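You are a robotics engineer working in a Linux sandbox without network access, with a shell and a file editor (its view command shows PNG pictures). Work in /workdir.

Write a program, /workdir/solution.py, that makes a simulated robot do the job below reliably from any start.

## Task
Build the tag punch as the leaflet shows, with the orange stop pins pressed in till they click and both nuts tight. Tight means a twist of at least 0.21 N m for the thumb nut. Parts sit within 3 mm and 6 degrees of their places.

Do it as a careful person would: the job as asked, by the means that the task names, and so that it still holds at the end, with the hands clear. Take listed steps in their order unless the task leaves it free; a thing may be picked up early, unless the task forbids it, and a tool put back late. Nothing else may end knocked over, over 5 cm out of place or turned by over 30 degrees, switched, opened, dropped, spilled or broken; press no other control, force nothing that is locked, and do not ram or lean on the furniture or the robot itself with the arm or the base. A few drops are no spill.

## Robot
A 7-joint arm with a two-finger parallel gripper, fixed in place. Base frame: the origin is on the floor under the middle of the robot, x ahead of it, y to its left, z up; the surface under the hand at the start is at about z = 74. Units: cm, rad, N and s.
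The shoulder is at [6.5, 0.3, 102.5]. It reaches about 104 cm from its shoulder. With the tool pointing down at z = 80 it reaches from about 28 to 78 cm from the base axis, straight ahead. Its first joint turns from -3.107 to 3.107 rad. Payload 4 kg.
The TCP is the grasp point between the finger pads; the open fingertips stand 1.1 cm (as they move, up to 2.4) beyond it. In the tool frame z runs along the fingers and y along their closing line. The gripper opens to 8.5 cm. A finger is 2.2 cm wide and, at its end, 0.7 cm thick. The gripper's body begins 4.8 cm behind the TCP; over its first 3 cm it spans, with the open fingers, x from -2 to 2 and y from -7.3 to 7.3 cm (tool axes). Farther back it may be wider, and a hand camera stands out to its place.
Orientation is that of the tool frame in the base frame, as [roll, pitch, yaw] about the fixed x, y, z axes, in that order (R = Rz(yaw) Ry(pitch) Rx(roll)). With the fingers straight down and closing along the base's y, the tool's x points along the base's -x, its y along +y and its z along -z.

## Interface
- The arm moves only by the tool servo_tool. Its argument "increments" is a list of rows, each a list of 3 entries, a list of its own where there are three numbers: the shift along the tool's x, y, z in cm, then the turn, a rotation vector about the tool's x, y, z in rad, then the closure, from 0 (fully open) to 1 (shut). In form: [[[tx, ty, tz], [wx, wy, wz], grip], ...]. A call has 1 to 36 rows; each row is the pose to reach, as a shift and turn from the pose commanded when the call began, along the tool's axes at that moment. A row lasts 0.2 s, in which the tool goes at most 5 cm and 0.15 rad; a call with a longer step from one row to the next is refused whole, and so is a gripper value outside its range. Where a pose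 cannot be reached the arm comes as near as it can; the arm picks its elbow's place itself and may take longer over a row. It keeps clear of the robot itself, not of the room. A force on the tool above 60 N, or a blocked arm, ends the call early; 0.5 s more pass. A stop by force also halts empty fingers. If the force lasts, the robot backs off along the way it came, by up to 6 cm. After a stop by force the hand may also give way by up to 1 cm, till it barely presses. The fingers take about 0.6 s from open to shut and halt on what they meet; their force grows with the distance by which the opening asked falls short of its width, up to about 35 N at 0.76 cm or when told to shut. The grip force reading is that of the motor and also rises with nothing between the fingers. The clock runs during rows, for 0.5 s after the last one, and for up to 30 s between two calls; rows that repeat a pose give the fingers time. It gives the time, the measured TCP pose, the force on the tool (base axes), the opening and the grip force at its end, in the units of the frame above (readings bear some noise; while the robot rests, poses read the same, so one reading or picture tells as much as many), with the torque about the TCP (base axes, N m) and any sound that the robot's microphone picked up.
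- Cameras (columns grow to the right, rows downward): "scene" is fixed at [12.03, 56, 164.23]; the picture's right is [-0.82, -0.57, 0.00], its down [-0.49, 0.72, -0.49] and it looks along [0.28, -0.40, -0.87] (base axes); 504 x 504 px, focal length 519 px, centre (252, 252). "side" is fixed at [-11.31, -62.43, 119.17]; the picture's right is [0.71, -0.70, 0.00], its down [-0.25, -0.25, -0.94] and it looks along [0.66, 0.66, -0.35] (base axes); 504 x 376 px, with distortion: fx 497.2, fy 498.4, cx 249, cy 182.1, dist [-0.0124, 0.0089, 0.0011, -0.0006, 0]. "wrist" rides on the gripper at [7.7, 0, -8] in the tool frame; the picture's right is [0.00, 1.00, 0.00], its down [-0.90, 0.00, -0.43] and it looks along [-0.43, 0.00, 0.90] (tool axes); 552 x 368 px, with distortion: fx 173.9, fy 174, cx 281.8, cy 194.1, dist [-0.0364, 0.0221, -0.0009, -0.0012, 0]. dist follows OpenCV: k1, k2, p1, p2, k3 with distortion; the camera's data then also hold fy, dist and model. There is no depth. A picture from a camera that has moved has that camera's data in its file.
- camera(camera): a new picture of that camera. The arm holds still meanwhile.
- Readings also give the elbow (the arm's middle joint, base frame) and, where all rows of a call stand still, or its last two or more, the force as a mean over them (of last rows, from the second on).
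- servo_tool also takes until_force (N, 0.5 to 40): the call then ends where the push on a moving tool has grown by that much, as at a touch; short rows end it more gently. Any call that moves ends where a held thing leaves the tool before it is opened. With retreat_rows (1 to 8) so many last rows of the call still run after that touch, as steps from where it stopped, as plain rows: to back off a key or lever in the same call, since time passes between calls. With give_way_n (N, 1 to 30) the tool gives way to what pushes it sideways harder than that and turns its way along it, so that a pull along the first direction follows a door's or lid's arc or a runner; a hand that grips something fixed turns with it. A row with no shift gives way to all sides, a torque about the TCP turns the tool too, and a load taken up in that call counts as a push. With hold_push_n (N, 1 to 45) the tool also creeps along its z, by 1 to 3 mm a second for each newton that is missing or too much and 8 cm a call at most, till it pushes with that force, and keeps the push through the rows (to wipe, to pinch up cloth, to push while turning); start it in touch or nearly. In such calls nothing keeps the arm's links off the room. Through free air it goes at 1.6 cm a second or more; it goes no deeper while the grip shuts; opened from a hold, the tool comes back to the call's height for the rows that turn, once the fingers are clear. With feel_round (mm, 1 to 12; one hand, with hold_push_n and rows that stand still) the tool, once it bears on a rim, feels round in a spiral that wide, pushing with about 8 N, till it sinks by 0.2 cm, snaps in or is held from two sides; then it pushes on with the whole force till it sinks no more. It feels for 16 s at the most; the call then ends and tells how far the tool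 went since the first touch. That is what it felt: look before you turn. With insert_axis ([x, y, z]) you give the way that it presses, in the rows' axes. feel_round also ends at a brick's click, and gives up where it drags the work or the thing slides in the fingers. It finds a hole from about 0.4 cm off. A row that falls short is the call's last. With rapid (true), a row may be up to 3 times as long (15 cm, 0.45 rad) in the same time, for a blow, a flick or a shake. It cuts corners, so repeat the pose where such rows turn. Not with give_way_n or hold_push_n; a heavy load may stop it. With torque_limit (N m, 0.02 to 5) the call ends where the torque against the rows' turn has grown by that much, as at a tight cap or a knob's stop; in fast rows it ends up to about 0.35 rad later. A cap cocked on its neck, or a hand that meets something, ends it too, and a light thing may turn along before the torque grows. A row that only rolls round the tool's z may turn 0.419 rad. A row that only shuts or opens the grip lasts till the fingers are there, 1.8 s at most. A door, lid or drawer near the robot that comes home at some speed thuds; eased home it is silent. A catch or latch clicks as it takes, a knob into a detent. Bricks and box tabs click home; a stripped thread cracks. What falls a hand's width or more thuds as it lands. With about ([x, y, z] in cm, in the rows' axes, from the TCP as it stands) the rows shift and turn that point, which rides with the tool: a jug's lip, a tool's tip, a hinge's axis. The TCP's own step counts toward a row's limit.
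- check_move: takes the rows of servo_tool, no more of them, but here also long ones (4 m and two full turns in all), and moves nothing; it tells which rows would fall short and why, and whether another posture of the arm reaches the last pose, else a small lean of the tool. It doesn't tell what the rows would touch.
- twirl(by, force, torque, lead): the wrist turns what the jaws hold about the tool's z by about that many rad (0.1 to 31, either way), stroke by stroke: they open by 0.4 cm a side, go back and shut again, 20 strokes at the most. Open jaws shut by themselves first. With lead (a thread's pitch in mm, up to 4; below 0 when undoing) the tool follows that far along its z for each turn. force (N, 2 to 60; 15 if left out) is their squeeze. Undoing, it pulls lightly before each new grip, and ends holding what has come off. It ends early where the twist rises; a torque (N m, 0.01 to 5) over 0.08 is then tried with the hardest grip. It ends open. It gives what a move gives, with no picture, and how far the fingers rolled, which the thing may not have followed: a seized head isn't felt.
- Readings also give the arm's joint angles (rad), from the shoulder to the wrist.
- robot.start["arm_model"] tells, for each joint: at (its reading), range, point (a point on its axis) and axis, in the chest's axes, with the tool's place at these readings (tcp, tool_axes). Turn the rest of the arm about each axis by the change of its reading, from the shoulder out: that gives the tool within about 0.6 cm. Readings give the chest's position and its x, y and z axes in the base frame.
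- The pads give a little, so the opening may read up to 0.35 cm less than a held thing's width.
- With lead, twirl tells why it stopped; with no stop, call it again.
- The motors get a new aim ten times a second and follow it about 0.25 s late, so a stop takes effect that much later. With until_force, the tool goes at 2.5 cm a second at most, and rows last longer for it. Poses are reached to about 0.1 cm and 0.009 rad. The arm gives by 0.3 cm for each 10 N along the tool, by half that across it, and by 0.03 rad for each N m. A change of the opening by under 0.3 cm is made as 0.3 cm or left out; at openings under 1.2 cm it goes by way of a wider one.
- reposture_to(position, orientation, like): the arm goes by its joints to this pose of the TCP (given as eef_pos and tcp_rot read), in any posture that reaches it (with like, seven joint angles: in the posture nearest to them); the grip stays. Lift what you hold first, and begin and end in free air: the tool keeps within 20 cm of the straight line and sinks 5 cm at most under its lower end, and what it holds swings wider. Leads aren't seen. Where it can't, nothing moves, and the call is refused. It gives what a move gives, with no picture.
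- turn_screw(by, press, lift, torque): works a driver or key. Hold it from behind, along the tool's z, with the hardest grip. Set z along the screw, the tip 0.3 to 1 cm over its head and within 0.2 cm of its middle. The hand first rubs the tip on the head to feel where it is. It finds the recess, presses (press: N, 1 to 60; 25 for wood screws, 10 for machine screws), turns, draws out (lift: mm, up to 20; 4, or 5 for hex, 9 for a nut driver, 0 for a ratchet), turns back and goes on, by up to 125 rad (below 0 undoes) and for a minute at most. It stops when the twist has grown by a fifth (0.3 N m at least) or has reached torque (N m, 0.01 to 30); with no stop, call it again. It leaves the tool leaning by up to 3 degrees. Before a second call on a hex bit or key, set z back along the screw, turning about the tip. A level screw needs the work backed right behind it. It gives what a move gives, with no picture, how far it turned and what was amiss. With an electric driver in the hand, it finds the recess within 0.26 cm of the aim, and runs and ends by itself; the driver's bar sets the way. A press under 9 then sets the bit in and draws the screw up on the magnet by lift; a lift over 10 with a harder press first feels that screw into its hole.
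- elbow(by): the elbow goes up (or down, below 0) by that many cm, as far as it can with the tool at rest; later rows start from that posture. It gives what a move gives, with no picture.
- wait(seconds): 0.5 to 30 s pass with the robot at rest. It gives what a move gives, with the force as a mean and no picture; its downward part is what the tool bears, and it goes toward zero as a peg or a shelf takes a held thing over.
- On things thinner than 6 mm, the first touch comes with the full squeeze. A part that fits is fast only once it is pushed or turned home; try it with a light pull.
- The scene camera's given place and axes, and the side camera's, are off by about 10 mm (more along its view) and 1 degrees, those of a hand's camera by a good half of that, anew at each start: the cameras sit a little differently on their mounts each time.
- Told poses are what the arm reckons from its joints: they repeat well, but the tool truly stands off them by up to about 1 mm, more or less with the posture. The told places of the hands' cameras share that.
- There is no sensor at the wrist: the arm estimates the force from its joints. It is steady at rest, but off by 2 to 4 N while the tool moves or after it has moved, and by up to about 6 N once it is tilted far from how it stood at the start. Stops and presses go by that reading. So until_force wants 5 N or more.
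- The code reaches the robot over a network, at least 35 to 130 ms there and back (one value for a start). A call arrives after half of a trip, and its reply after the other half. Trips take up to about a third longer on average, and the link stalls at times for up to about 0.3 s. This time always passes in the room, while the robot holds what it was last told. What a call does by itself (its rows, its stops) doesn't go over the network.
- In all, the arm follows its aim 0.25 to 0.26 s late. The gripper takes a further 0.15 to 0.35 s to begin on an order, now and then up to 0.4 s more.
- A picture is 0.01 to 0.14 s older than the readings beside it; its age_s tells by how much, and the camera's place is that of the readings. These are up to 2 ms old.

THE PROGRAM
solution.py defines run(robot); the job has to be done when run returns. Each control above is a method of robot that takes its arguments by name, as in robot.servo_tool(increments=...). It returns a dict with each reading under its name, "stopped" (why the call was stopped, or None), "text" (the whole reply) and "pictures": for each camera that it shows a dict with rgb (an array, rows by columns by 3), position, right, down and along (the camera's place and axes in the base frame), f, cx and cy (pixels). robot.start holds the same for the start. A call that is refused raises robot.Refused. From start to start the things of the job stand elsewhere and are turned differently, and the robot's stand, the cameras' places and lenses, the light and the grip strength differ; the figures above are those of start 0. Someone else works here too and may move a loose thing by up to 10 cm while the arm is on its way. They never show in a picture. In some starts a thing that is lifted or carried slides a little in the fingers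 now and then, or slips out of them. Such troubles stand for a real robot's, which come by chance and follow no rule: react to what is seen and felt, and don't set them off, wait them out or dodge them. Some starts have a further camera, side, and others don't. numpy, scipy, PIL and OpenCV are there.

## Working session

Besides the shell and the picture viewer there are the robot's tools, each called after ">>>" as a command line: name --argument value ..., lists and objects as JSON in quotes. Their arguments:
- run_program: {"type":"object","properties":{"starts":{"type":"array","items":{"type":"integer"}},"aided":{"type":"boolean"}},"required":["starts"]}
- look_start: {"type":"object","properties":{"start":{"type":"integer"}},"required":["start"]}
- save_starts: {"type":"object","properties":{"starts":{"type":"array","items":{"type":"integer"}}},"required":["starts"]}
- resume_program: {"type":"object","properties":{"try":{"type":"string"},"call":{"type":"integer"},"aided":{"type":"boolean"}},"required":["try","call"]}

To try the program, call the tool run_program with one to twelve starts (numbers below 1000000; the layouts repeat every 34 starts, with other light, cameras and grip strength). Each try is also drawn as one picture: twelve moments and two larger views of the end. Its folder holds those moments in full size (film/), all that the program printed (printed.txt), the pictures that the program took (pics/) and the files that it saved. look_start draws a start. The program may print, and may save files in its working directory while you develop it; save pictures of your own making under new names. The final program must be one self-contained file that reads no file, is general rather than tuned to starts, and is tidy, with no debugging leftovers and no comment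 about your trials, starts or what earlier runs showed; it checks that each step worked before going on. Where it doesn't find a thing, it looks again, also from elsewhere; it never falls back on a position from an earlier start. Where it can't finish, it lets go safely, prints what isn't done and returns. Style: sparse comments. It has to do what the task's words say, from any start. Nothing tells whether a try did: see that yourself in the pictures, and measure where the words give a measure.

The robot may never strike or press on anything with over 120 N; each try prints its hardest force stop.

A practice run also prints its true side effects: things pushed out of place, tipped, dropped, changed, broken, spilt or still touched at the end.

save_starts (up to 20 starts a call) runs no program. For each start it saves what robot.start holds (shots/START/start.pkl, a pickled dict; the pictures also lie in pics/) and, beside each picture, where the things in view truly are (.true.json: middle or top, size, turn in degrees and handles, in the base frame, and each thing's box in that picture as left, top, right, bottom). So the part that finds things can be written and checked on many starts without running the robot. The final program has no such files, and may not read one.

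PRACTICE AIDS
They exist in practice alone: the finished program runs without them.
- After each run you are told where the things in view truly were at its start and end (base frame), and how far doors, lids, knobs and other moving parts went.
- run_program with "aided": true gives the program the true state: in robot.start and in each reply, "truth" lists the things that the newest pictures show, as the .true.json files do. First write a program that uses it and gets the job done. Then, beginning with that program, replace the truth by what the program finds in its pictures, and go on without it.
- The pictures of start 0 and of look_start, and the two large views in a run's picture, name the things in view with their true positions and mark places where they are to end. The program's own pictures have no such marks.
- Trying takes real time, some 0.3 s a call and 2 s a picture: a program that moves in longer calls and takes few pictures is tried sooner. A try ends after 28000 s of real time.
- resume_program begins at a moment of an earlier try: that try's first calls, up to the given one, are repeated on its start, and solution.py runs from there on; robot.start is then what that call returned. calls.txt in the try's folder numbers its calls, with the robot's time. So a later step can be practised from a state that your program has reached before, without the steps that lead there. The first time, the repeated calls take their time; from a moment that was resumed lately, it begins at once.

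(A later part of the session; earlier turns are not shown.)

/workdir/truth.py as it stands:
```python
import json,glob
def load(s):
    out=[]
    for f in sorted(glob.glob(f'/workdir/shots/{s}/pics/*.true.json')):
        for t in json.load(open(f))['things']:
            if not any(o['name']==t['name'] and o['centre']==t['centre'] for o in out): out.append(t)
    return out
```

View /workdir/v/m0.png

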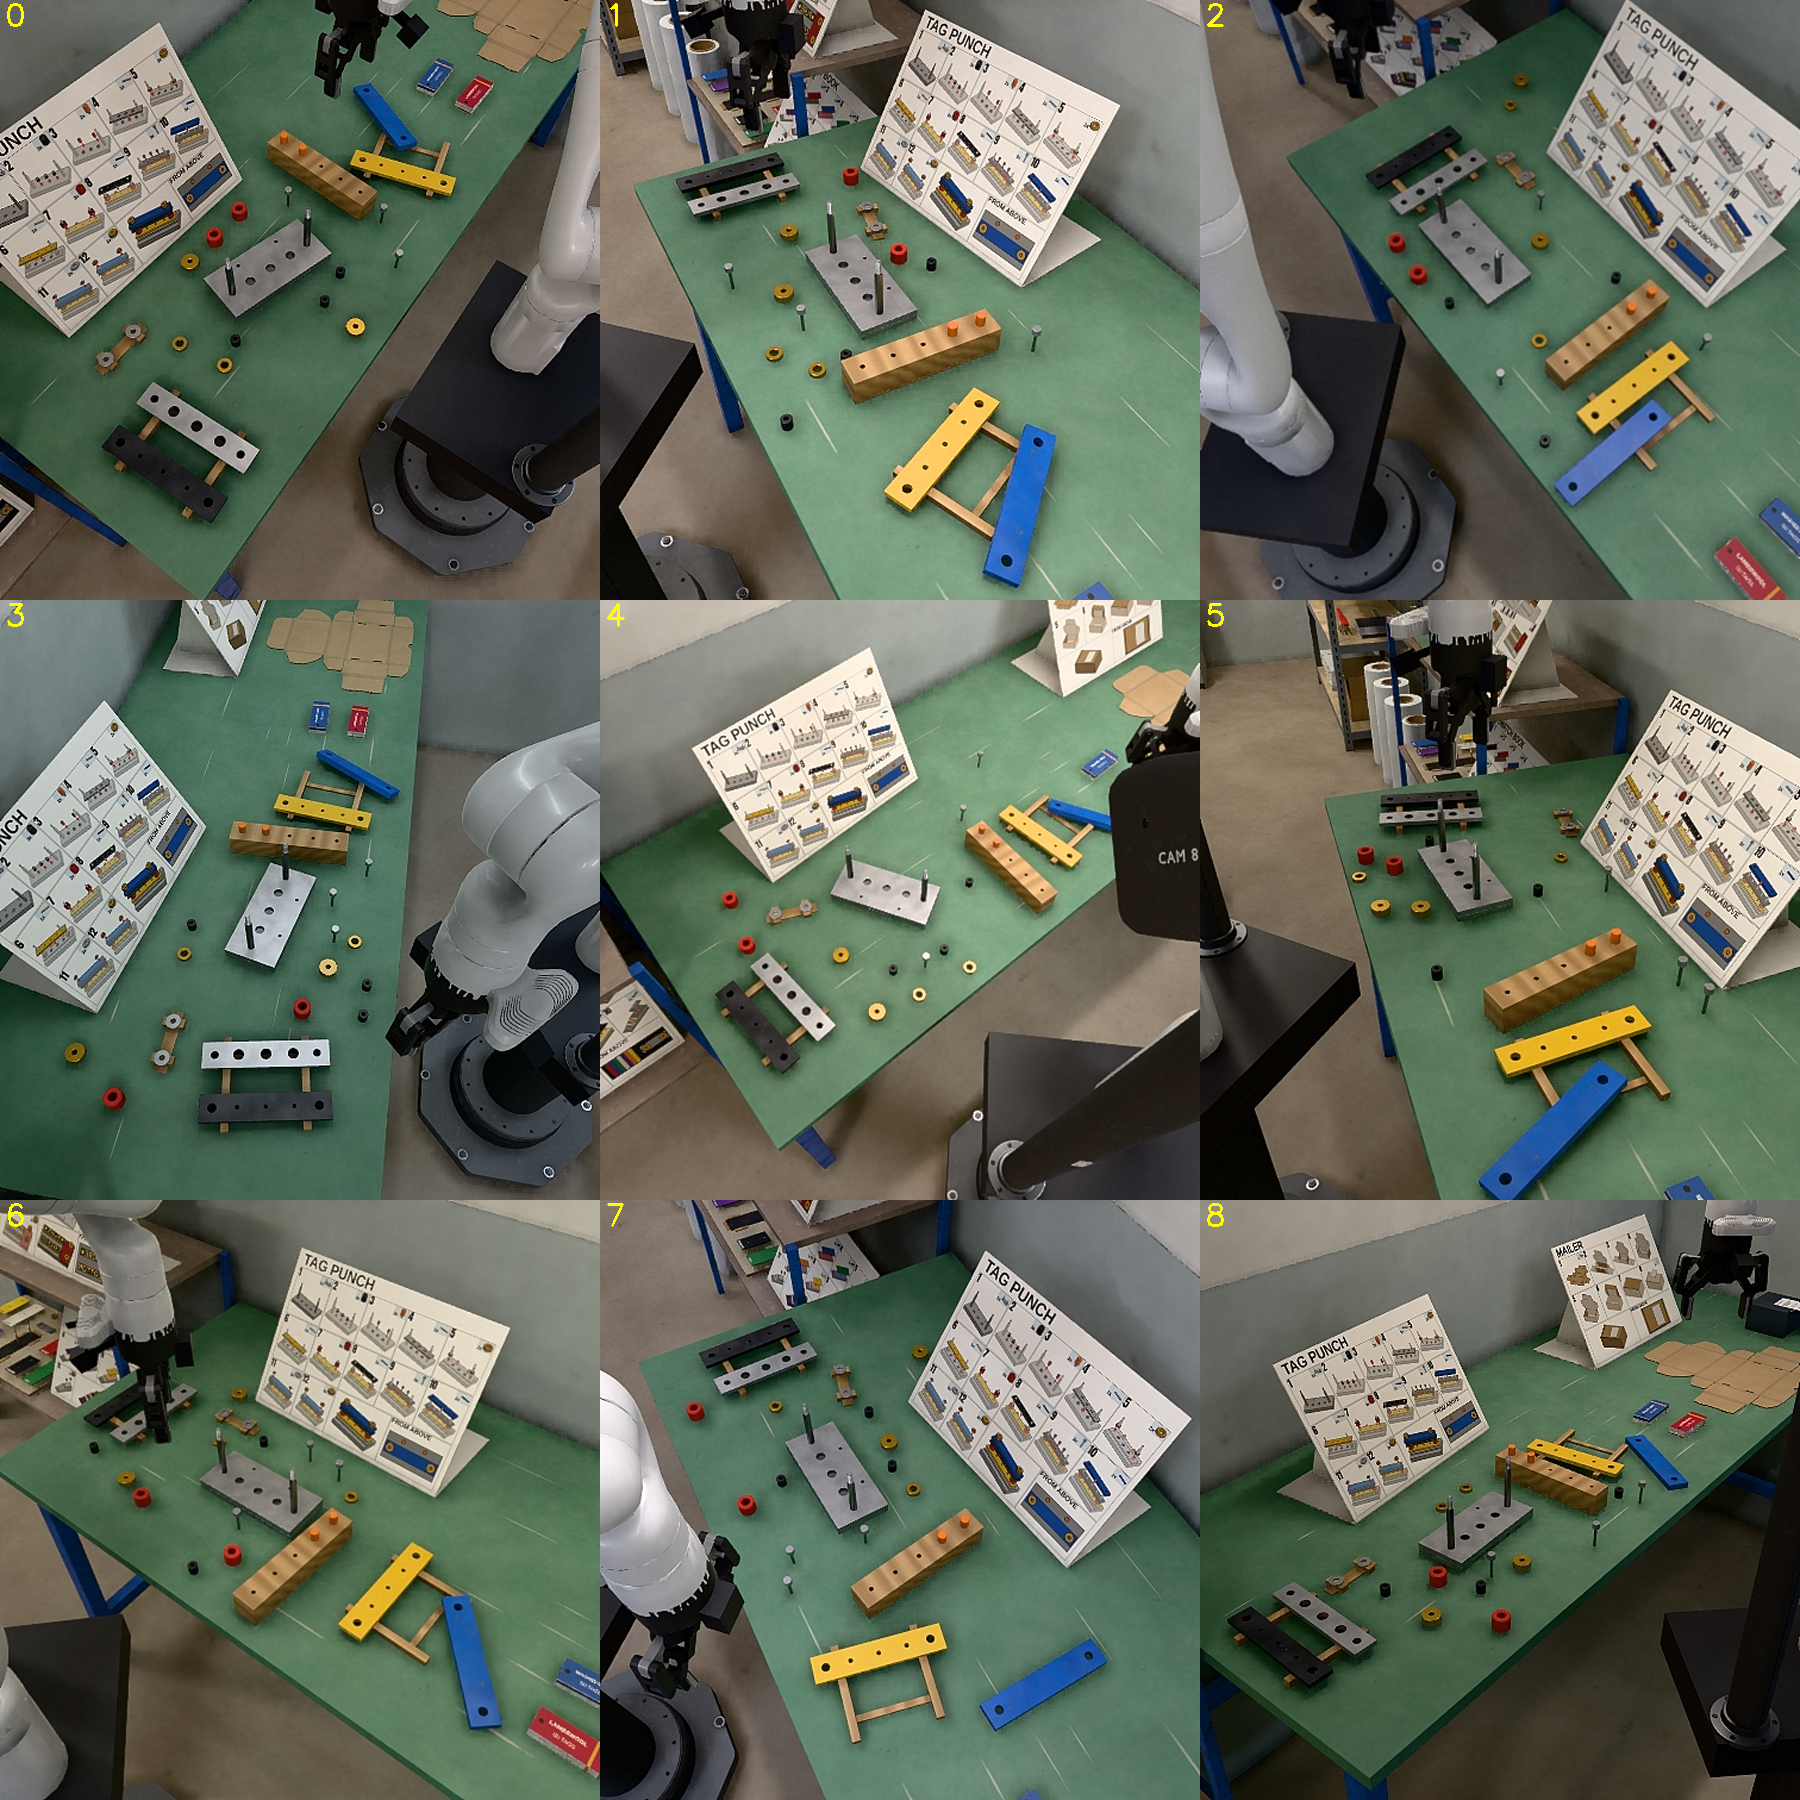

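View /workdir/v/m1.png

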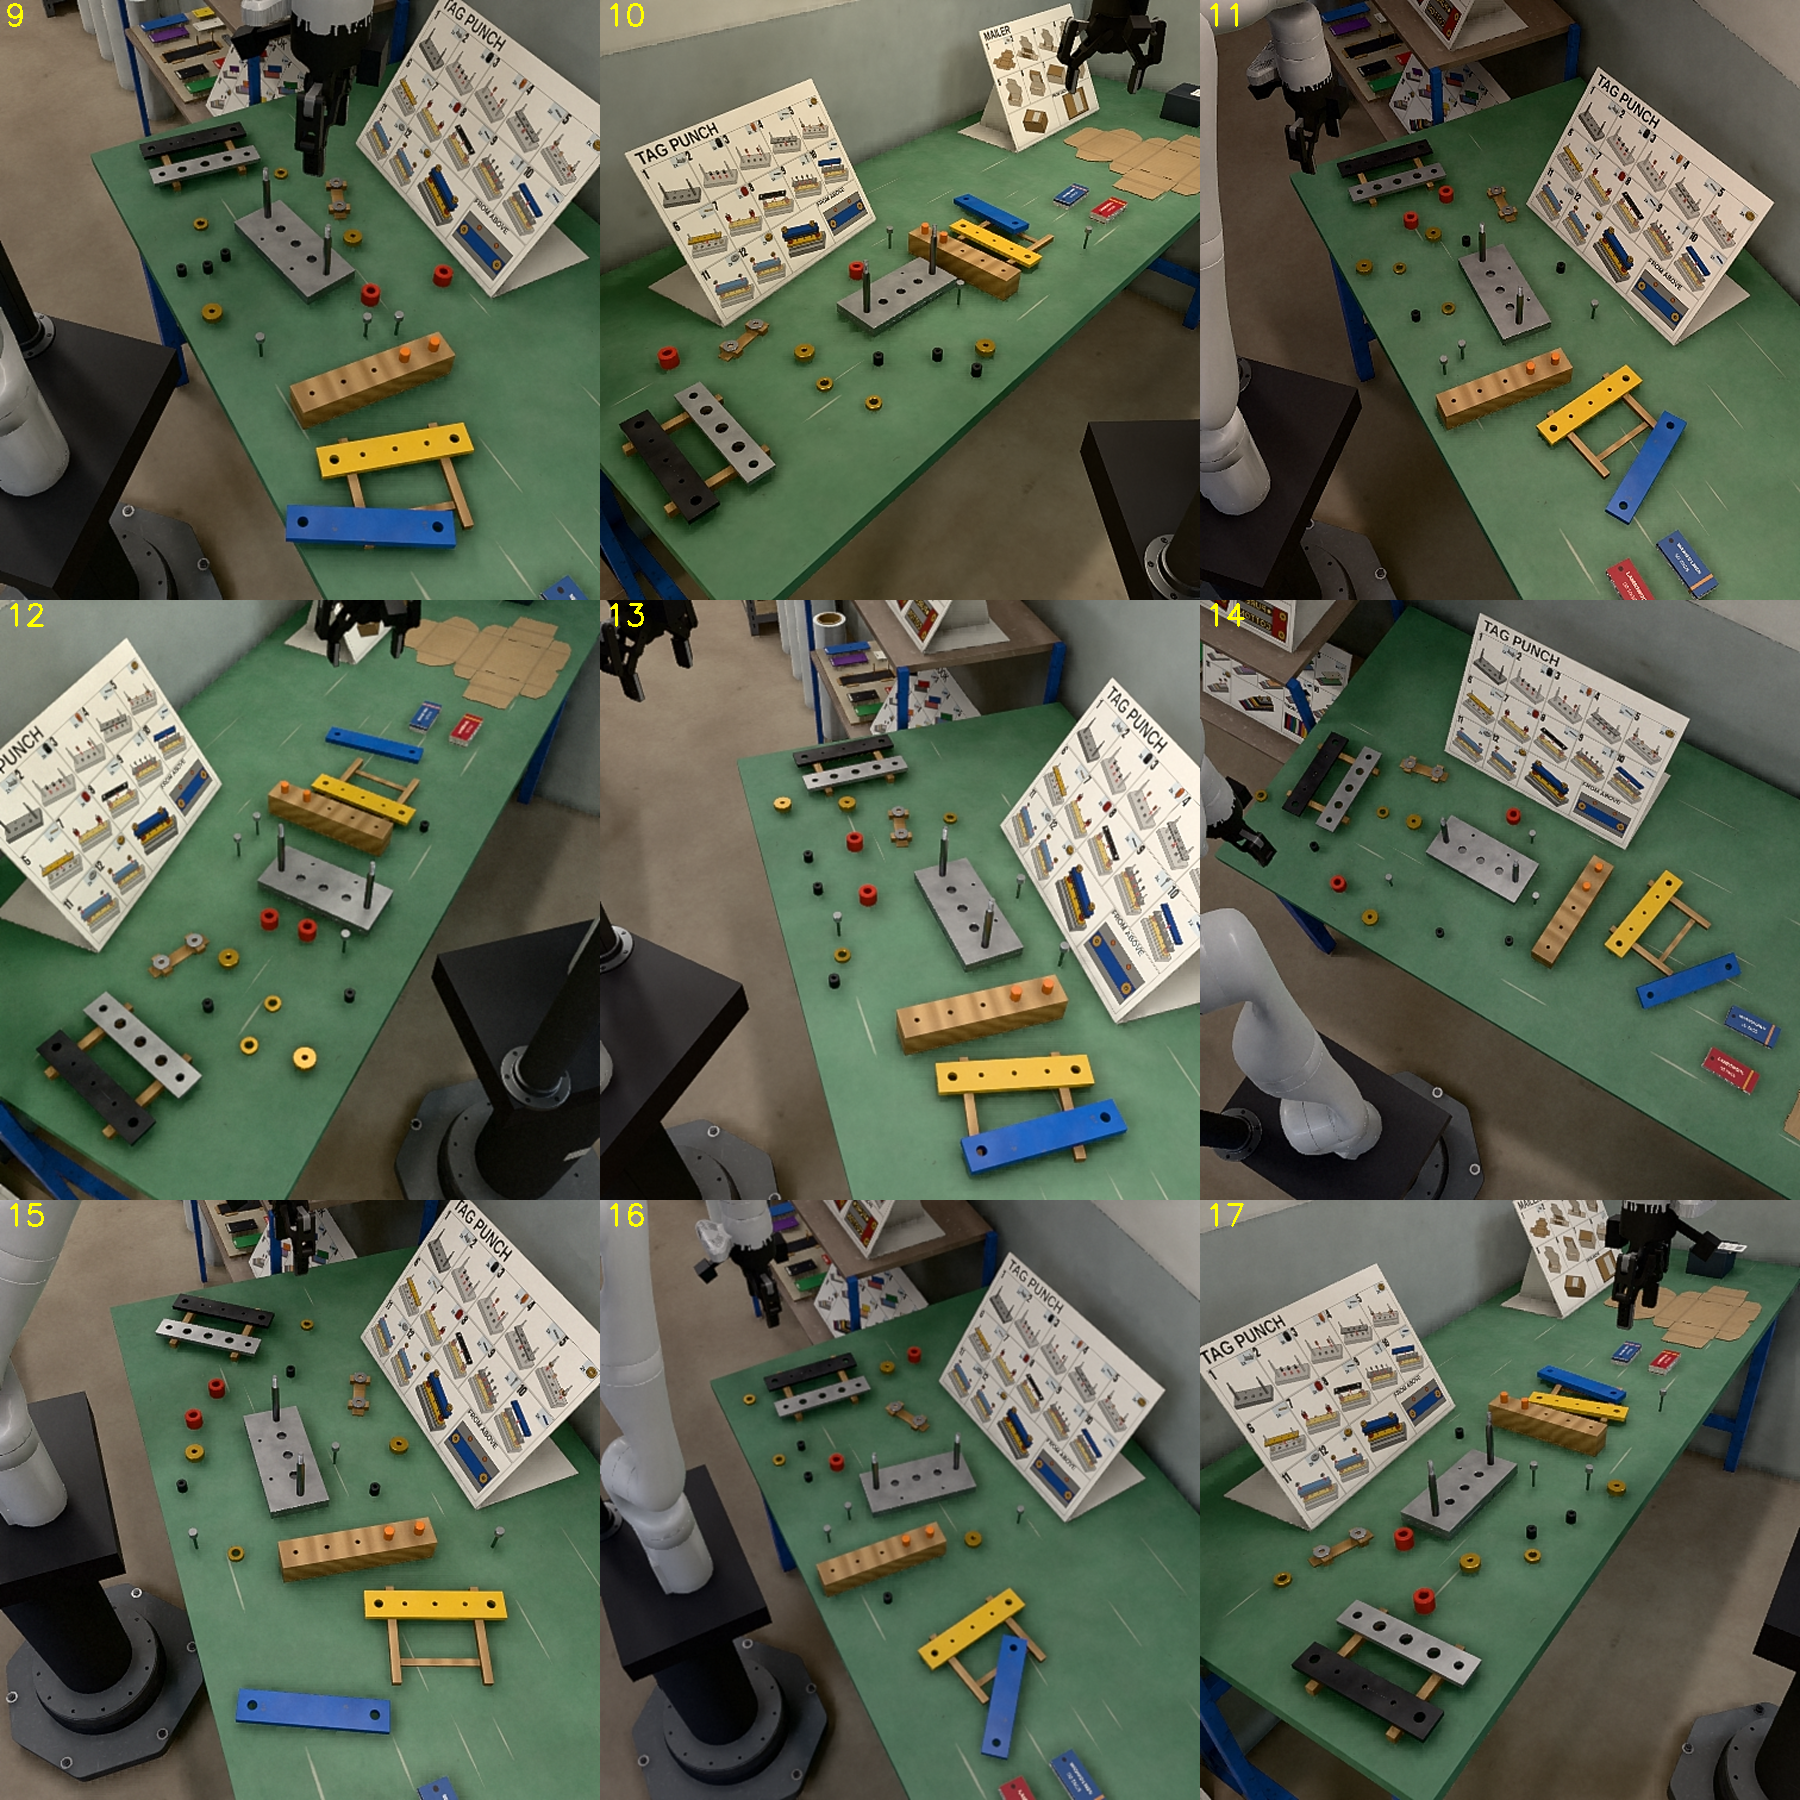

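```bash
cd /workdir; python3 -c "
import truth,pickle,numpy as np,cv2
cols={'punch base':(128,128,128),'die plate':(200,200,200),'stripper plate':(0,220,255),'punch plate':(0,0,0),'head plate':(255,80,0),'die button':(0,0,0),'hole punch':(255,0,255),'spacer collar':(0,140,200),'rubber spring':(0,0,255),'washer':(255,255,0)}
ims=[]
for s in range(34):
    im=np.full((300,300,3),255,np.uint8)
    P=lambda x,y:(int(200-y*2.1),int(230-x*2.1))
    for r in (28,78): cv2.circle(im,P(0,0),int(r*2.1),(200,255,200),1)
    T=truth.load(s)
    for t in T:
        c=np.array(t['centre'][:2]);a=np.radians(t['yaw']);u=np.array([np.cos(a),np.sin(a)]);v=np.array([-u[1],u[0]])
        q=[P(*(c+i*u*t['size'][0]/2+j*v*t['size'][1]/2)) for i,j in((1,1),(1,-1),(-1,-1),(-1,1))]
        cv2.fillPoly(im,[np.array(q)],cols[t['name']])
    d=pickle.load(open(f'shots/{s}/start.pkl','rb'))
    cv2.drawMarker(im,P(*d['eef_pos'][:2]),(0,150,0),0,8)
    cv2.putText(im,str(s),(5,20),0,.6,(0,0,0),1)
    ims.append(im[20:280])
    rr=[np.hypot(*t['centre'][:2]) for t in T]; aa=[np.degrees(np.arctan2(t['centre'][1],t['centre'][0])) for t in T]
    sm=[t for t in T if t['size'][0]<4]
    md=min(np.hypot(a['centre'][0]-b['centre'][0],a['centre'][1]-b['centre'][1]) for a in sm for b in sm if a is not b)
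    hp=[t for t in T if t['name']=='head plate'][0]
    print(s,'r %.0f-%.0f az %.0f..%.0f mind %.1f'%(min(rr),max(rr),min(aa),max(aa),md),hp['centre'],hp['tilt'],hp['foot_top_z'], d['pictures']['wrist']['f'],d['pictures']['wrist']['rgb'].shape,d['pictures']['scene']['rgb'].shape, d['pictures']['scene']['f'])
while len(ims)<36: ims.append(ims[0]*0)
cv2.imwrite('v/lay.png',np.vstack([np.hstack(ims[i:i+6]) for i in range(0,36,6)]))
"
```

```text
0 r 30-70 az -31..51 mind 4.3 [49.6, -29.8, 75.6] 7 [74.0, 77.1] 173.9 (368, 552, 3) (504, 504, 3) 519.2
1 r 36-72 az 8..87 mind 4.4 [65.3, 8.6, 75.7] 13 [74.0, 77.4] 173.9 (368, 552, 3) (504, 504, 3) 593.9
2 r 35-78 az 5..78 mind 7.6 [51.6, 4.7, 75.5] 6 [74.0, 77.1] 173.9 (368, 552, 3) (504, 504, 3) 550.6
3 r 45-86 az 8..74 mind 3.7 [64.0, 8.6, 75.4] 26 [74.0, 76.8] 173.9 (368, 552, 3) (504, 504, 3) 478.8
4 r 38-85 az 0..79 mind 4.8 [66.9, 0.1, 75.2] 18 [74.0, 76.4] 173.9 (368, 552, 3) (504, 504, 3) 461.3
5 r 37-80 az 8..89 mind 5.7 [52.9, 7.2, 75.7] 6 [74.0, 77.4] 173.9 (368, 552, 3) (504, 504, 3) 563.8
6 r 39-73 az 6..81 mind 4.7 [65.0, 6.9, 75.2] 4 [74.0, 76.5] 173.9 (368, 552, 3) (504, 504, 3) 546.9
7 r 47-84 az 16..80 mind 5.2 [80.4, 22.8, 74.6] 0 [74.0, 75.2] 173.9 (368, 552, 3) (504, 504, 3) 564.6
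8 r 45-79 az 11..81 mind 3.9 [60.1, 11.8, 74.6] 0 [74.0, 75.2] 173.9 (368, 552, 3) (504, 504, 3) 692.4
9 r 37-69 az 4..89 mind 3.7 [48.7, 3.7, 75.8] 0 [75.2, 76.4] 173.9 (368, 552, 3) (504, 504, 3) 580.5
10 r 44-87 az 9..83 mind 6.5 [71.8, 27.0, 75.7] 6 [74.0, 77.4] 173.9 (368, 552, 3) (504, 504, 3) 517.5
11 r 41-76 az 18..89 mind 4.3 [64.9, 21.0, 75.3] 4 [74.0, 76.7] 173.9 (368, 552, 3) (504, 504, 3) 692.4
12 r 39-73 az 12..84 mind 6.1 [67.2, 13.9, 74.6] 0 [74.0, 75.2] 173.9 (368, 552, 3) (504, 504, 3) 556.5
13 r 39-75 az 17..89 mind 4.2 [61.7, 19.3, 75.8] 0 [75.2, 76.4] 173.9 (368, 552, 3) (504, 504, 3) 574.3
14 r 44-77 az -33..47 mind 6.3 [58.7, -37.9, 75.2] 19 [74.0, 76.4] 173.9 (368, 552, 3) (504, 504, 3) 662.5
15 r 28-76 az -51..37 mind 6.1 [36.2, -44.3, 74.6] 0 [74.0, 75.2] 173.9 (368, 552, 3) (504, 504, 3) 553.6
16 r 31-72 az -46..48 mind 5.2 [44.2, -45.0, 75.2] 4 [74.0, 76.4] 173.9 (368, 552, 3) (504, 504, 3) 657.3
17 r 49-90 az -26..47 mind 4.7 [63.9, -21.6, 75.8] 0 [75.2, 76.4] 173.9 (368, 552, 3) (504, 504, 3) 512.9
18 r 39-73 az 14..91 mind 3.3 [52.2, 13.4, 75.8] 0 [75.2, 76.4] 173.9 (368, 552, 3) (504, 504, 3) 568.7
19 r 33-83 az 5..91 mind 5.0 [61.0, 5.4, 74.6] 0 [74.0, 75.2] 173.9 (368, 552, 3) (504, 504, 3) 493.7
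20 r 34-69 az 6..81 mind 4.3 [64.5, 7.1, 75.2] 4 [74.0, 76.5] 173.9 (368, 552, 3) (504, 504, 3) 572.4
21 r 48-84 az 13..77 mind 5.0 [76.7, 17.4, 74.9] 2 [74.0, 75.8] 173.9 (368, 552, 3) (504, 504, 3) 692.4
22 r 47-74 az 3..76 mind 5.1 [69.3, 3.2, 74.6] 0 [74.0, 75.2] 173.9 (368, 552, 3) (504, 504, 3) 659.5
23 r 32-79 az 10..92 mind 4.3 [68.1, 11.6, 75.6] 6 [74.0, 77.1] 173.9 (368, 552, 3) (504, 504, 3) 549.7
24 r 43-77 az 11..86 mind 6.4 [61.7, 12.1, 75.6] 12 [74.0, 77.1] 173.9 (368, 552, 3) (504, 504, 3) 526.7
25 r 38-79 az 2..79 mind 6.5 [62.4, 1.7, 74.6] 0 [74.0, 75.2] 173.9 (368, 552, 3) (504, 504, 3) 677.9
26 r 38-84 az 7..84 mind 10.3 [64.4, 7.6, 74.6] 0 [74.0, 75.2] 173.9 (368, 552, 3) (504, 504, 3) 479.2
27 r 42-73 az 5..84 mind 5.2 [63.2, 5.0, 75.8] 0 [75.2, 76.4] 173.9 (368, 552, 3) (504, 504, 3) 692.4
28 r 33-74 az -0..78 mind 6.9 [59.2, -0.2, 75.4] 5 [74.0, 76.8] 173.9 (368, 552, 3) (504, 504, 3) 665.0
29 r 29-68 az -42..41 mind 4.0 [50.0, -45.8, 74.6] 0 [74.0, 75.2] 173.9 (368, 552, 3) (504, 504, 3) 562.5
30 r 45-78 az 17..84 mind 4.3 [74.7, 22.3, 74.6] 0 [74.0, 75.2] 173.9 (368, 552, 3) (504, 504, 3) 661.6
31 r 34-75 az 7..90 mind 5.0 [58.5, 7.1, 74.6] 0 [74.0, 75.2] 173.9 (368, 552, 3) (504, 504, 3) 565.5
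32 r 40-75 az 23..96 mind 6.0 [62.2, 25.8, 75.3] 5 [74.0, 76.7] 173.9 (368, 552, 3) (504, 504, 3) 546.3
33 r 47-80 az 20..89 mind 5.3 [69.1, 25.8, 75.3] 7 [74.0, 76.6] 173.9 (368, 552, 3) (504, 504, 3) 527.0
```

View /workdir/v/lay.png

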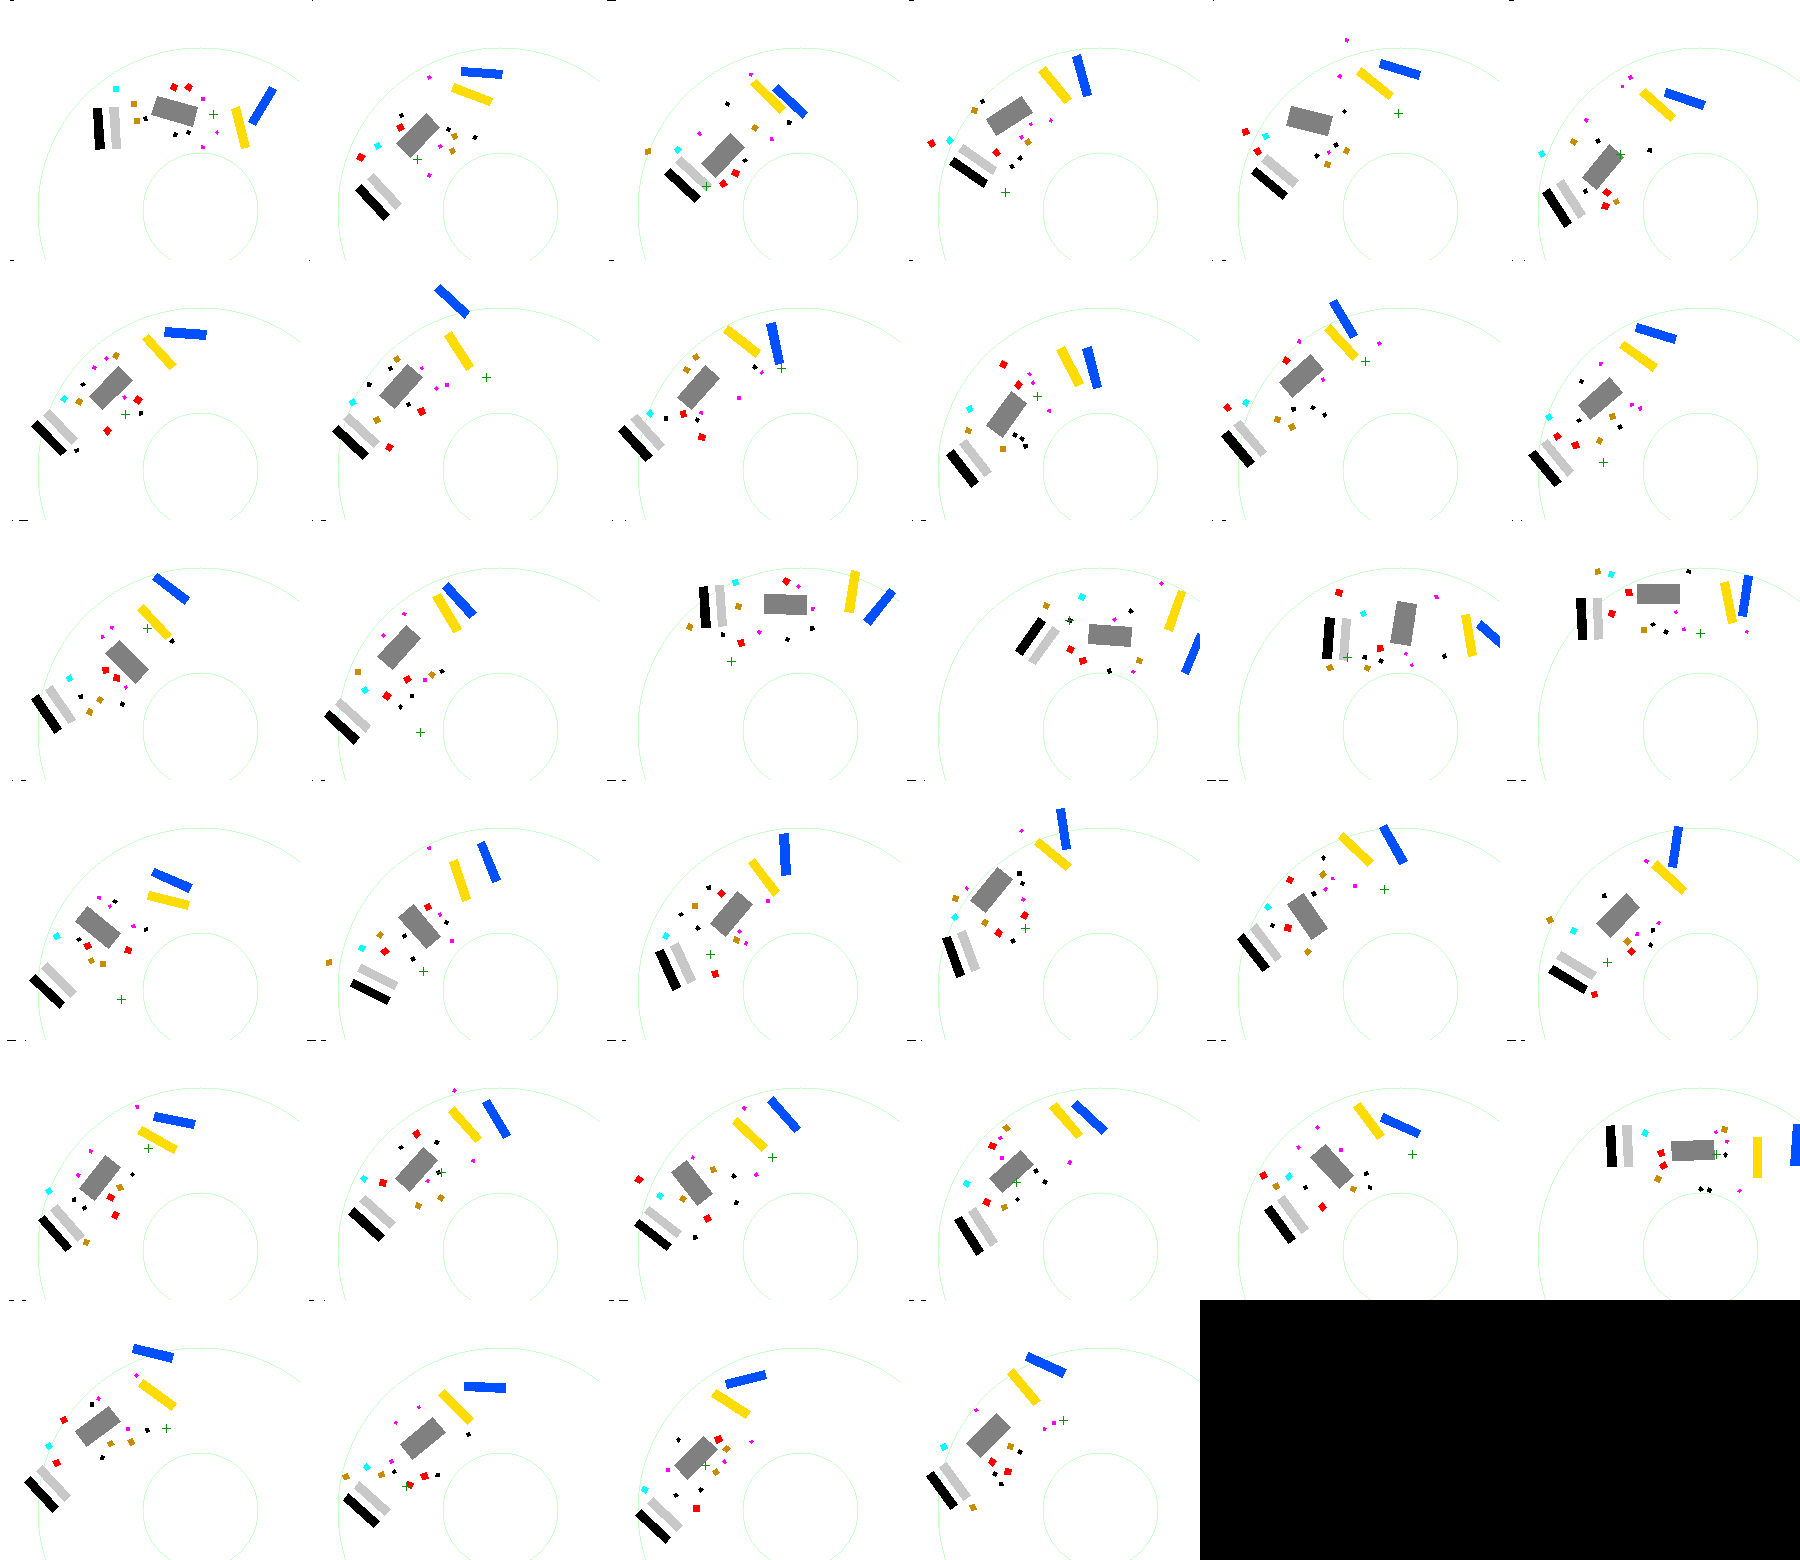

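```bash
cd /workdir; cat > solution.py <<'E'
import numpy as np, pickle, time, os
from scipy.spatial.transform import Rotation as Rot
def down(yaw, pitch=0.0):
    return Rot.from_euler('z', yaw).as_matrix() @ np.diag([-1.,1,-1]) @ Rot.from_euler('y', pitch).as_matrix()
class A:
    def __init__(s, robot):
        s.r=robot; s.last=robot.start; s.g=0; s.log=[]
        s.p,s.R=s.pose()
    def pose(s):
        return np.array(s.last['eef_pos']), Rot.from_euler('xyz', s.last['tcp_rot']).as_matrix()
    def go(s,p,R,g=None,v=3.0,**kw):
        if g is not None: s.g=g
        d=s.R.T@(np.array(p)-s.p); w=Rot.from_matrix(s.R.T@R).as_rotvec()
        n=int(max(1,np.ceil(np.linalg.norm(d)/v),np.ceil(np.linalg.norm(w)/0.14)))
        rows=[[list(d*k/n),list(w*k/n),s.g] for k in range(1,n+1)]
        t=time.time()
        s.last=s.r.servo_tool(increments=rows,**kw)
        s.p,s.R=np.array(p,float),R
        q,Q=s.pose()
        print('go',np.round(p,2),'err',np.round(q-p,3),np.round(Rot.from_matrix(R.T@Q).as_rotvec(),4),s.last['stopped'],s.last['t'],list(s.last.get('pictures',{})),round(time.time()-t,2))
    def shot(s,cam='wrist'):
        t=time.time()
        r=s.r.camera(camera=cam); s.log.append(r)
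        print('shot',len(s.log)-1,r.get('eef_pos'),r.get('t'),round(time.time()-t,2))
        return r
def run(robot):
    print(os.getcwd(), os.listdir('.'), os.cpu_count())
    a=A(robot)
    print(robot.start.get('truth'))
    a.go([50,15,104],down(0)); print(a.last['text']); r=a.shot(); print(r['text'])
    a.go([52,22,98],down(0,-0.6)); a.shot()
    a.go([58,28,98],down(0,-0.6)); a.shot()
    a.go([58,16,98],down(0,-0.6)); a.shot()
    a.go([47,12,96],down(0)); a.shot()
    a.go([47,12,89],down(-0.28)); a.shot()
    a.go([47,12,96],down(0))
    a.go([36,8,96],down(0))
    a.go([34,8,82],down(0)); a.shot()
    a.go([30,18,82],down(0)); a.shot()
    a.go([30,-1.4,82],down(0)); a.shot()
    a.go([30,-1.4,92],down(0))
    a.go([52,-11,92],down(0))
    a.go([52,-11,85],down(0)); a.shot()
    a.go([52,-11,92],down(0))
    a.go([55,36,92],down(0))
    a.go([55,36,81],down(0)); a.shot()
    a.go([44,28,80],down(0)); a.shot()
    a.go([39,44,86],down(1.57)); a.shot()
    a.go([39,44,96],down(0.5))
    a.go([42,-23,96],down(-0.5))
    a.go([42,-23,88],down(-1.3)); a.shot()
    print(a.log[-1].get('truth'))
    pickle.dump(a.log,open('log.pkl','wb'))
E
```

```text
(no output)
```

>>> run_program --starts '[0]' --aided true

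```text
start 0: the program ran to its end; ended at 46 s after 36 calls; force stops 0; side effects: none; picture: runs/004_start0/film.png
truly, at the start (base frame, cm): punch base middle [47.1, 12.1, 80.1], turned -106.0 degrees; die plate middle [39.1, 40.4, 75.6], turned 3.0 degrees; stripper plate middle [39.2, -19.3, 75.6], turned 15.0 degrees; punch plate middle [38.7, 48.2, 75.6], turned 3.0 degrees; head plate middle [49.6, -29.8, 75.6], turned -31.0 degrees; die button middle [43.4, 25.9, 74.9], turned -74.0 degrees; hole punch middle [29.9, -1.4, 76.4], turned -9.0 degrees; die button middle [36.8, 5.5, 74.9], turned -19.0 degrees; hole punch middle [36.9, -8.1, 76.4], turned -45.0 degrees; die button middle [35.8, 11.7, 74.9], turned 170.0 degrees; hole punch middle [52.7, -1.5, 76.4], turned 91.0 degrees; spacer collar middle [42.3, 30.1, 74.4], turned -177.0 degrees; rubber spring middle [58.5, 5.4, 75.2], turned -40.0 degrees; washer middle [57.6, 40.2, 75.3], turned -91.0 degrees; spacer collar middle [50.4, 31.3, 74.4], turned 1.0 degrees; rubber spring middle [58.5, 12.4, 75.2], turned -116.0 degrees
truly, at the end (base frame, cm): punch base middle [42.8, 9.6, 80.1], turned -84.0 degrees; die plate middle [39.1, 40.4, 75.6], turned 3.0 degrees; stripper plate middle [39.2, -19.3, 75.6], turned 15.0 degrees; punch plate middle [38.7, 48.2, 75.6], turned 3.0 degrees; head plate middle [49.6, -29.8, 75.6], turned -31.0 degrees; die button middle [43.4, 25.9, 74.9], turned -74.0 degrees; hole punch middle [29.9, -1.4, 76.4], turned -9.0 degrees; die button middle [36.8, 5.5, 74.9], turned -19.0 degrees; hole punch middle [36.9, -8.1, 76.4], turned -45.0 degrees; die button middle [35.8, 11.7, 74.9], turned 170.0 degrees; hole punch middle [52.7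, -1.5, 76.4], turned 91.0 degrees; spacer collar middle [42.3, 30.1, 74.4], turned -177.0 degrees; rubber spring middle [58.5, 5.4, 75.2], turned -40.0 degrees; washer middle [57.6, 40.2, 75.3], turned -91.0 degrees; spacer collar middle [50.4, 31.3, 74.4], turned 1.0 degrees; rubber spring middle [58.5, 12.4, 75.2], turned -116.0 degrees
 -2.45] [ 3.000e-04 -2.100e-03  6.574e-01] None 34.9 [] 2.23
shot 12 None None 1.02
go [39 44 96] err [  1.54 -15.02  -2.45] [-0.0028 -0.0031  0.6556] None 37.3 [] 2.13
go [ 42 -23  96] err [-21.25  23.74  -2.59] [-1.600e-03 -1.000e-04  1.706e-01] None 40.3 [] 2.92
go [ 42 -23  88] err [-21.16  23.83   2.49] [ 0.0028  0.0067 -0.3404] None 45.5 [] 4.99
shot 13 None None 0.78
[{'name': 'punch base', 'centre': [42.8, 9.6, 80.1], 'size': [20.0, 9.2, 12.1], 'yaw': -84.0, 'tilt': 0, 'foot_top_z': [74.0, 86.1]}, {'name': 'die plate', 'centre': [39.1, 40.4, 75.6], 'size': [19.4, 4.0, 0.8], 'yaw': 3.0, 'tilt': 0, 'foot_top_z': [75.2, 76.0]}, {'name': 'stripper plate', 'centre': [39.2, -19.3, 75.6], 'size': [19.4, 4.0, 0.8], 'yaw': 15.0, 'tilt': 0, 'foot_top_z': [75.2, 76.0]}, {'name': 'punch plate', 'centre': [38.7, 48.2, 75.6], 'size': [19.4, 4.0, 0.8], 'yaw': 3.0, 'tilt': 0, 'foot_top_z': [75.2, 76.0]}, {'name': 'head plate', 'centre': [49.6, -29.8, 75.6], 'size': [19.4, 4.0, 1.2], 'yaw': -31.0, 'tilt': 7, 'foot_top_z': [74.0, 77.1]}, {'name': 'die button', 'centre': [43.4, 25.9, 74.9], 'size': [1.6, 1.6, 1.8], 'yaw': -74.0, 'tilt': 0, 'foot_top_z': [74.0, 75.8]}, {'name': 'hole punch', 'centre': [29.9, -1.4, 76.4], 'size': [1.3, 1.3, 4.8], 'yaw': -9.0, 'tilt': 0, 'foot_top_z': [74.0, 78.8]}, {'name': 'die button', 'centre': [36.8, 5.5, 74.9], 'size': [1.6, 1.6, 1.8], 'yaw': -19.0, 'tilt': 0, 'foot_top_z': [74.0, 75.8]}, {'name': 'hole punch',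 'centre': [36.9, -8.1, 76.4], 'size': [1.3, 1.3, 4.8], 'yaw': -45.0, 'tilt': 0, 'foot_top_z': [74.0, 78.8]}, {'name': 'die button', 'centre': [35.8, 11.7, 74.9], 'size': [1.6, 1.6, 1.8], 'yaw': 170.0, 'tilt': 0, 'foot_top_z': [74.0, 75.8]}, {'name': 'hole punch', 'centre': [52.7, -1.5, 76.4], 'size': [1.3, 1.3, 4.8], 'yaw': 91.0, 'tilt': 0, 'foot_top_z': [74.0, 78.8]}, {'name': 'spacer collar', 'centre': [42.3, 30.1, 74.4], 'size': [2.4, 2.4, 0.8], 'yaw': -177.0, 'tilt': 0, 'foot_top_z': [74.0, 74.8]}, {'name': 'rubber spring', 'centre': [58.5, 5.4, 75.2], 'size': [2.8, 2.8, 2.4], 'yaw': -40.0, 'tilt': 0, 'foot_top_z': [74.0, 76.4]}, {'name': 'washer', 'centre': [57.6, 40.2, 75.3], 'size': [2.4, 2.4, 0.4], 'yaw': -91.0, 'tilt': 0, 'foot_top_z': [75.1, 75.5]}, {'name': 'spacer collar', 'centre': [50.4, 31.3, 74.4], 'size': [2.4, 2.4, 0.8], 'yaw': 1.0, 'tilt': 0, 'foot_top_z': [74.0, 74.8]}, {'name': 'rubber spring', 'centre': [58.5, 12.4, 75.2], 'size': [2.8, 2.8, 2.4], 'yaw': -116.0, 'tilt': 0, 'foot_top_z': [74.0, 76.4]}]
```

```bash
cd /workdir; ls runs/004_start0 runs/004_start0/pics; cut -c1-250 runs/004_start0/printed.txt; cut -c1-200 runs/004_start0/calls.txt | head -20
```

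```text
runs/004_start0:
calls.txt
film
film.png
log.pkl
pics
printed.txt
solution.py

runs/004_start0/pics:
000_scene.json
000_scene.png
000_side.json
000_side.png
000_wrist.json
000_wrist.png
002_wrist.json
002_wrist.png
004_wrist.json
004_wrist.png
007_wrist.json
007_wrist.png
009_wrist.json
009_wrist.png
011_wrist.json
011_wrist.png
013_wrist.json
013_wrist.png
018_wrist.json
018_wrist.png
020_wrist.json
020_wrist.png
023_wrist.json
023_wrist.png
028_wrist.json
028_wrist.png
033_wrist.json
033_wrist.png
035_wrist.json
035_wrist.png
038_wrist.json
038_wrist.png
044_wrist.json
044_wrist.png
/workdir/runs/004_start0 ['.link', 'solution.py', 'printed.txt', 'pics'] 2
[{'name': 'punch base', 'centre': [47.1, 12.1, 80.1], 'size': [20.0, 9.2, 12.1], 'yaw': -106.0, 'tilt': 0, 'foot_top_z': [74.0, 86.1]}, {'name': 'die plate', 'centre': [39.1, 40.4, 75.6], 'size': [19.4, 4.0, 0.8], 'yaw': 3.0, 'tilt': 0, 'foot_top_z':
go [ 50  15 104] err [-0.02  0.12  0.03] [ 0.0016 -0.     -0.0016] None 2.2 [] 1.53
t: 2.2
eef_pos: [49.98, 15.12, 104.03]
tcp_rot: [-3.14, 0.0, -3.14]
wrist_force: [0.0, -1.0, 1.2]
ft_torque: [0.11, -0.12, 0.02]
opening: 8.5
gripper_force: 0.0
joint angles: [2.707, -0.775, 1.651, 1.422, 0.773, 1.621, 2.168]
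elbow: [32.78, -11.1, 132.99]
joints allow a turn about the tool's z of: [5.585, -1.047]
chest position: [0.01, 0.01, 102.46]
chest axes: [[1.0, 0.0, 0.0], [0.0, 1.0, 0.0], [0.0, 0.0, 1.0]]
shot 0 None None 0.85
taken
go [52 22 98] err [ 0.01  0.04 -0.02] [-0.0004  0.005  -0.003 ] None 4.0 [] 1.43
shot 1 None None 0.65
go [58 28 98] err [ 0.02  0.04 -0.07] [-0.0003  0.007  -0.0013] None 5.5 [] 0.99
shot 2 None None 0.86
go [58 16 98] err [-0.02  0.01  0.03] [-0.0045  0.     -0.0013] None 7.0 [] 1.13
shot 3 None None 0.53
go [47 12 96] err [-0.01 -0.03  0.07] [-0.0016 -0.002  -0.0004] None 8.9 [] 1.67
shot 4 None None 0.63
go [47 12 89] err [0.   0.04 0.01] [ 0.0016  0.002  -0.0004] None 10.3 [] 1.51
shot 5 None None 0.66
go [47 12 96] err [-0.02  0.01  0.02] [-0.0006  0.002  -0.0056] None 11.7 [] 1.1
go [36  8 96] err [-0.03  0.02  0.02] [ 0.0016 -0.004  -0.0036] None 13.1 [] 1.61
go [34  8 82] err [-0.08  0.04 -0.03] [ 0.0026  0.002  -0.0056] None 14.9 [] 1.31
shot 6 None None 0.63
go [30 18 82] err [-0.03  0.05  0.01] [ 0.0036 -0.     -0.0036] None 16.5 [] 1.46
shot 7 None None 0.52
go [30.  -1.4 82. ] err [-0.06  0.    0.02] [-0.0036  0.002  -0.0026] None 18.6 [] 2.28
shot 8 None None 0.75
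go [30.  -1.4 92. ] err [-0.05 -0.01 -0.02] [ 0.0016 -0.     -0.0056] None 20.4 [] 1.54
go [ 52 -11  92] err [-0.01  0.04 -0.02] [-0.0016  0.005  -0.0056] None 22.8 [] 1.68
go [ 52 -11  85] err [-0.04  0.06 -0.03] [ 0.0016  0.002  -0.0056] None 24.1 [] 1.01
shot 9 None None 0.84
go [ 52 -11  92] err [-0.03 -0.03 -0.01] [ 0.0016  0.002  -0.0036] None 25.4 [] 1.28
go [55 36 92] err [-0.48 -8.33 -0.04] [ 0.0006  0.004  -0.0036] None 29.2 [] 2.99
go [55 36 81] err [-0.55 -8.33 -0.06] [ 0.0006  0.004  -0.0036] None 30.8 [] 1.34
shot 10 None None 0.57
go [44 28 80] err [-0.38 -8.3   0.2 ] [ 0.0086  0.007  -0.0016] None 32.5 [] 1.89
shot 11 None None 0.74
go [39 44 86] err [  1.52 -15.02  -2.45] [ 3.000e-04 -2.100e-03  6.574e-01] None 34.9 [] 2.23
shot 12 None None 1.02
go [39 44 96] err [  1.54 -15.02  -2.45] [-0.0028 -0.0031  0.6556] None 37.3 [] 2.13
go [ 42 -23  96] err [-21.25  23.74  -2.59] [-1.600e-03 -1.000e-04  1.706e-01] None 40.3 [] 2.92
go [ 42 -23  88] err [-21.16  23.83   2.49] [ 0.0028  0.0067 -0.3404] None 45.5 [] 4.99
shot 13 None None 0.78
[{'name': 'punch base', 'centre': [42.8, 9.6, 80.1], 'size': [20.0, 9.2, 12.1], 'yaw': -84.0, 'tilt': 0, 'foot_top_z': [74.0, 86.1]}, {'name': 'die plate', 'centre': [39.1, 40.4, 75.6], 'size': [19.4, 4.0, 0.8], 'yaw': 3.0, 'tilt': 0, 'foot_top_z': [
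1 2.2 s servo_tool
2 2.3 s camera
3 4.0 s servo_tool
4 4.1 s camera
5 5.5 s servo_tool
6 5.6 s camera
7 7.0 s servo_tool
8 7.2 s camera
9 8.9 s servo_tool
10 9.0 s camera
11 10.3 s servo_tool
12 10.5 s camera
13 11.7 s servo_tool
14 13.1 s servo_tool
15 14.9 s servo_tool
16 15.1 s camera
17 16.5 s servo_tool
18 16.6 s camera
19 18.6 s servo_tool
20 18.8 s camera
```

```bash
cd /workdir; cat > mont.py <<'E'
import sys,cv2,numpy as np
def mont(ims,out,cols=2,scale=1.5,labels=None):
    o=[]
    for i,im in enumerate(ims):
        im=cv2.resize(im,None,fx=scale,fy=scale,interpolation=cv2.INTER_CUBIC)
        if labels is not None: cv2.putText(im,str(labels[i]),(4,16),0,.5,(0,255,255),1,cv2.LINE_AA)
        o.append(im)
    H=max(x.shape[0] for x in o);W=max(x.shape[1] for x in o)
    o=[np.pad(x,((0,H-x.shape[0]),(0,W-x.shape[1]),(0,0))) for x in o]
    while len(o)%cols: o.append(o[0]*0)
    cv2.imwrite(out,np.vstack([np.hstack(o[i:i+cols]) for i in range(0,len(o),cols)]))
if __name__=='__main__':
    d=sys.argv[1]; cols=int(sys.argv[2]); sc=float(sys.argv[3]); ks=sys.argv[4:]
    import glob
    fs=[glob.glob(f'{d}/pics/{int(k):03d}_*.png')[0] for k in ks]
    mont([cv2.imread(f) for f in fs],'/workdir/v/o.png',cols,sc,ks)
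E
python3 -c "
import cv2,mont
a=[cv2.imread(f'runs/004_start0/pics/{k:03d}_wrist.png')[::-1,::-1][60:368,60:480].copy() for k in (7,9)]
mont.mont(a,'v/leaf.png',1,3)
"; python3 mont.py runs/004_start0 2 1.7 11 13 18 20 23 28
```

```text
(no output)
```

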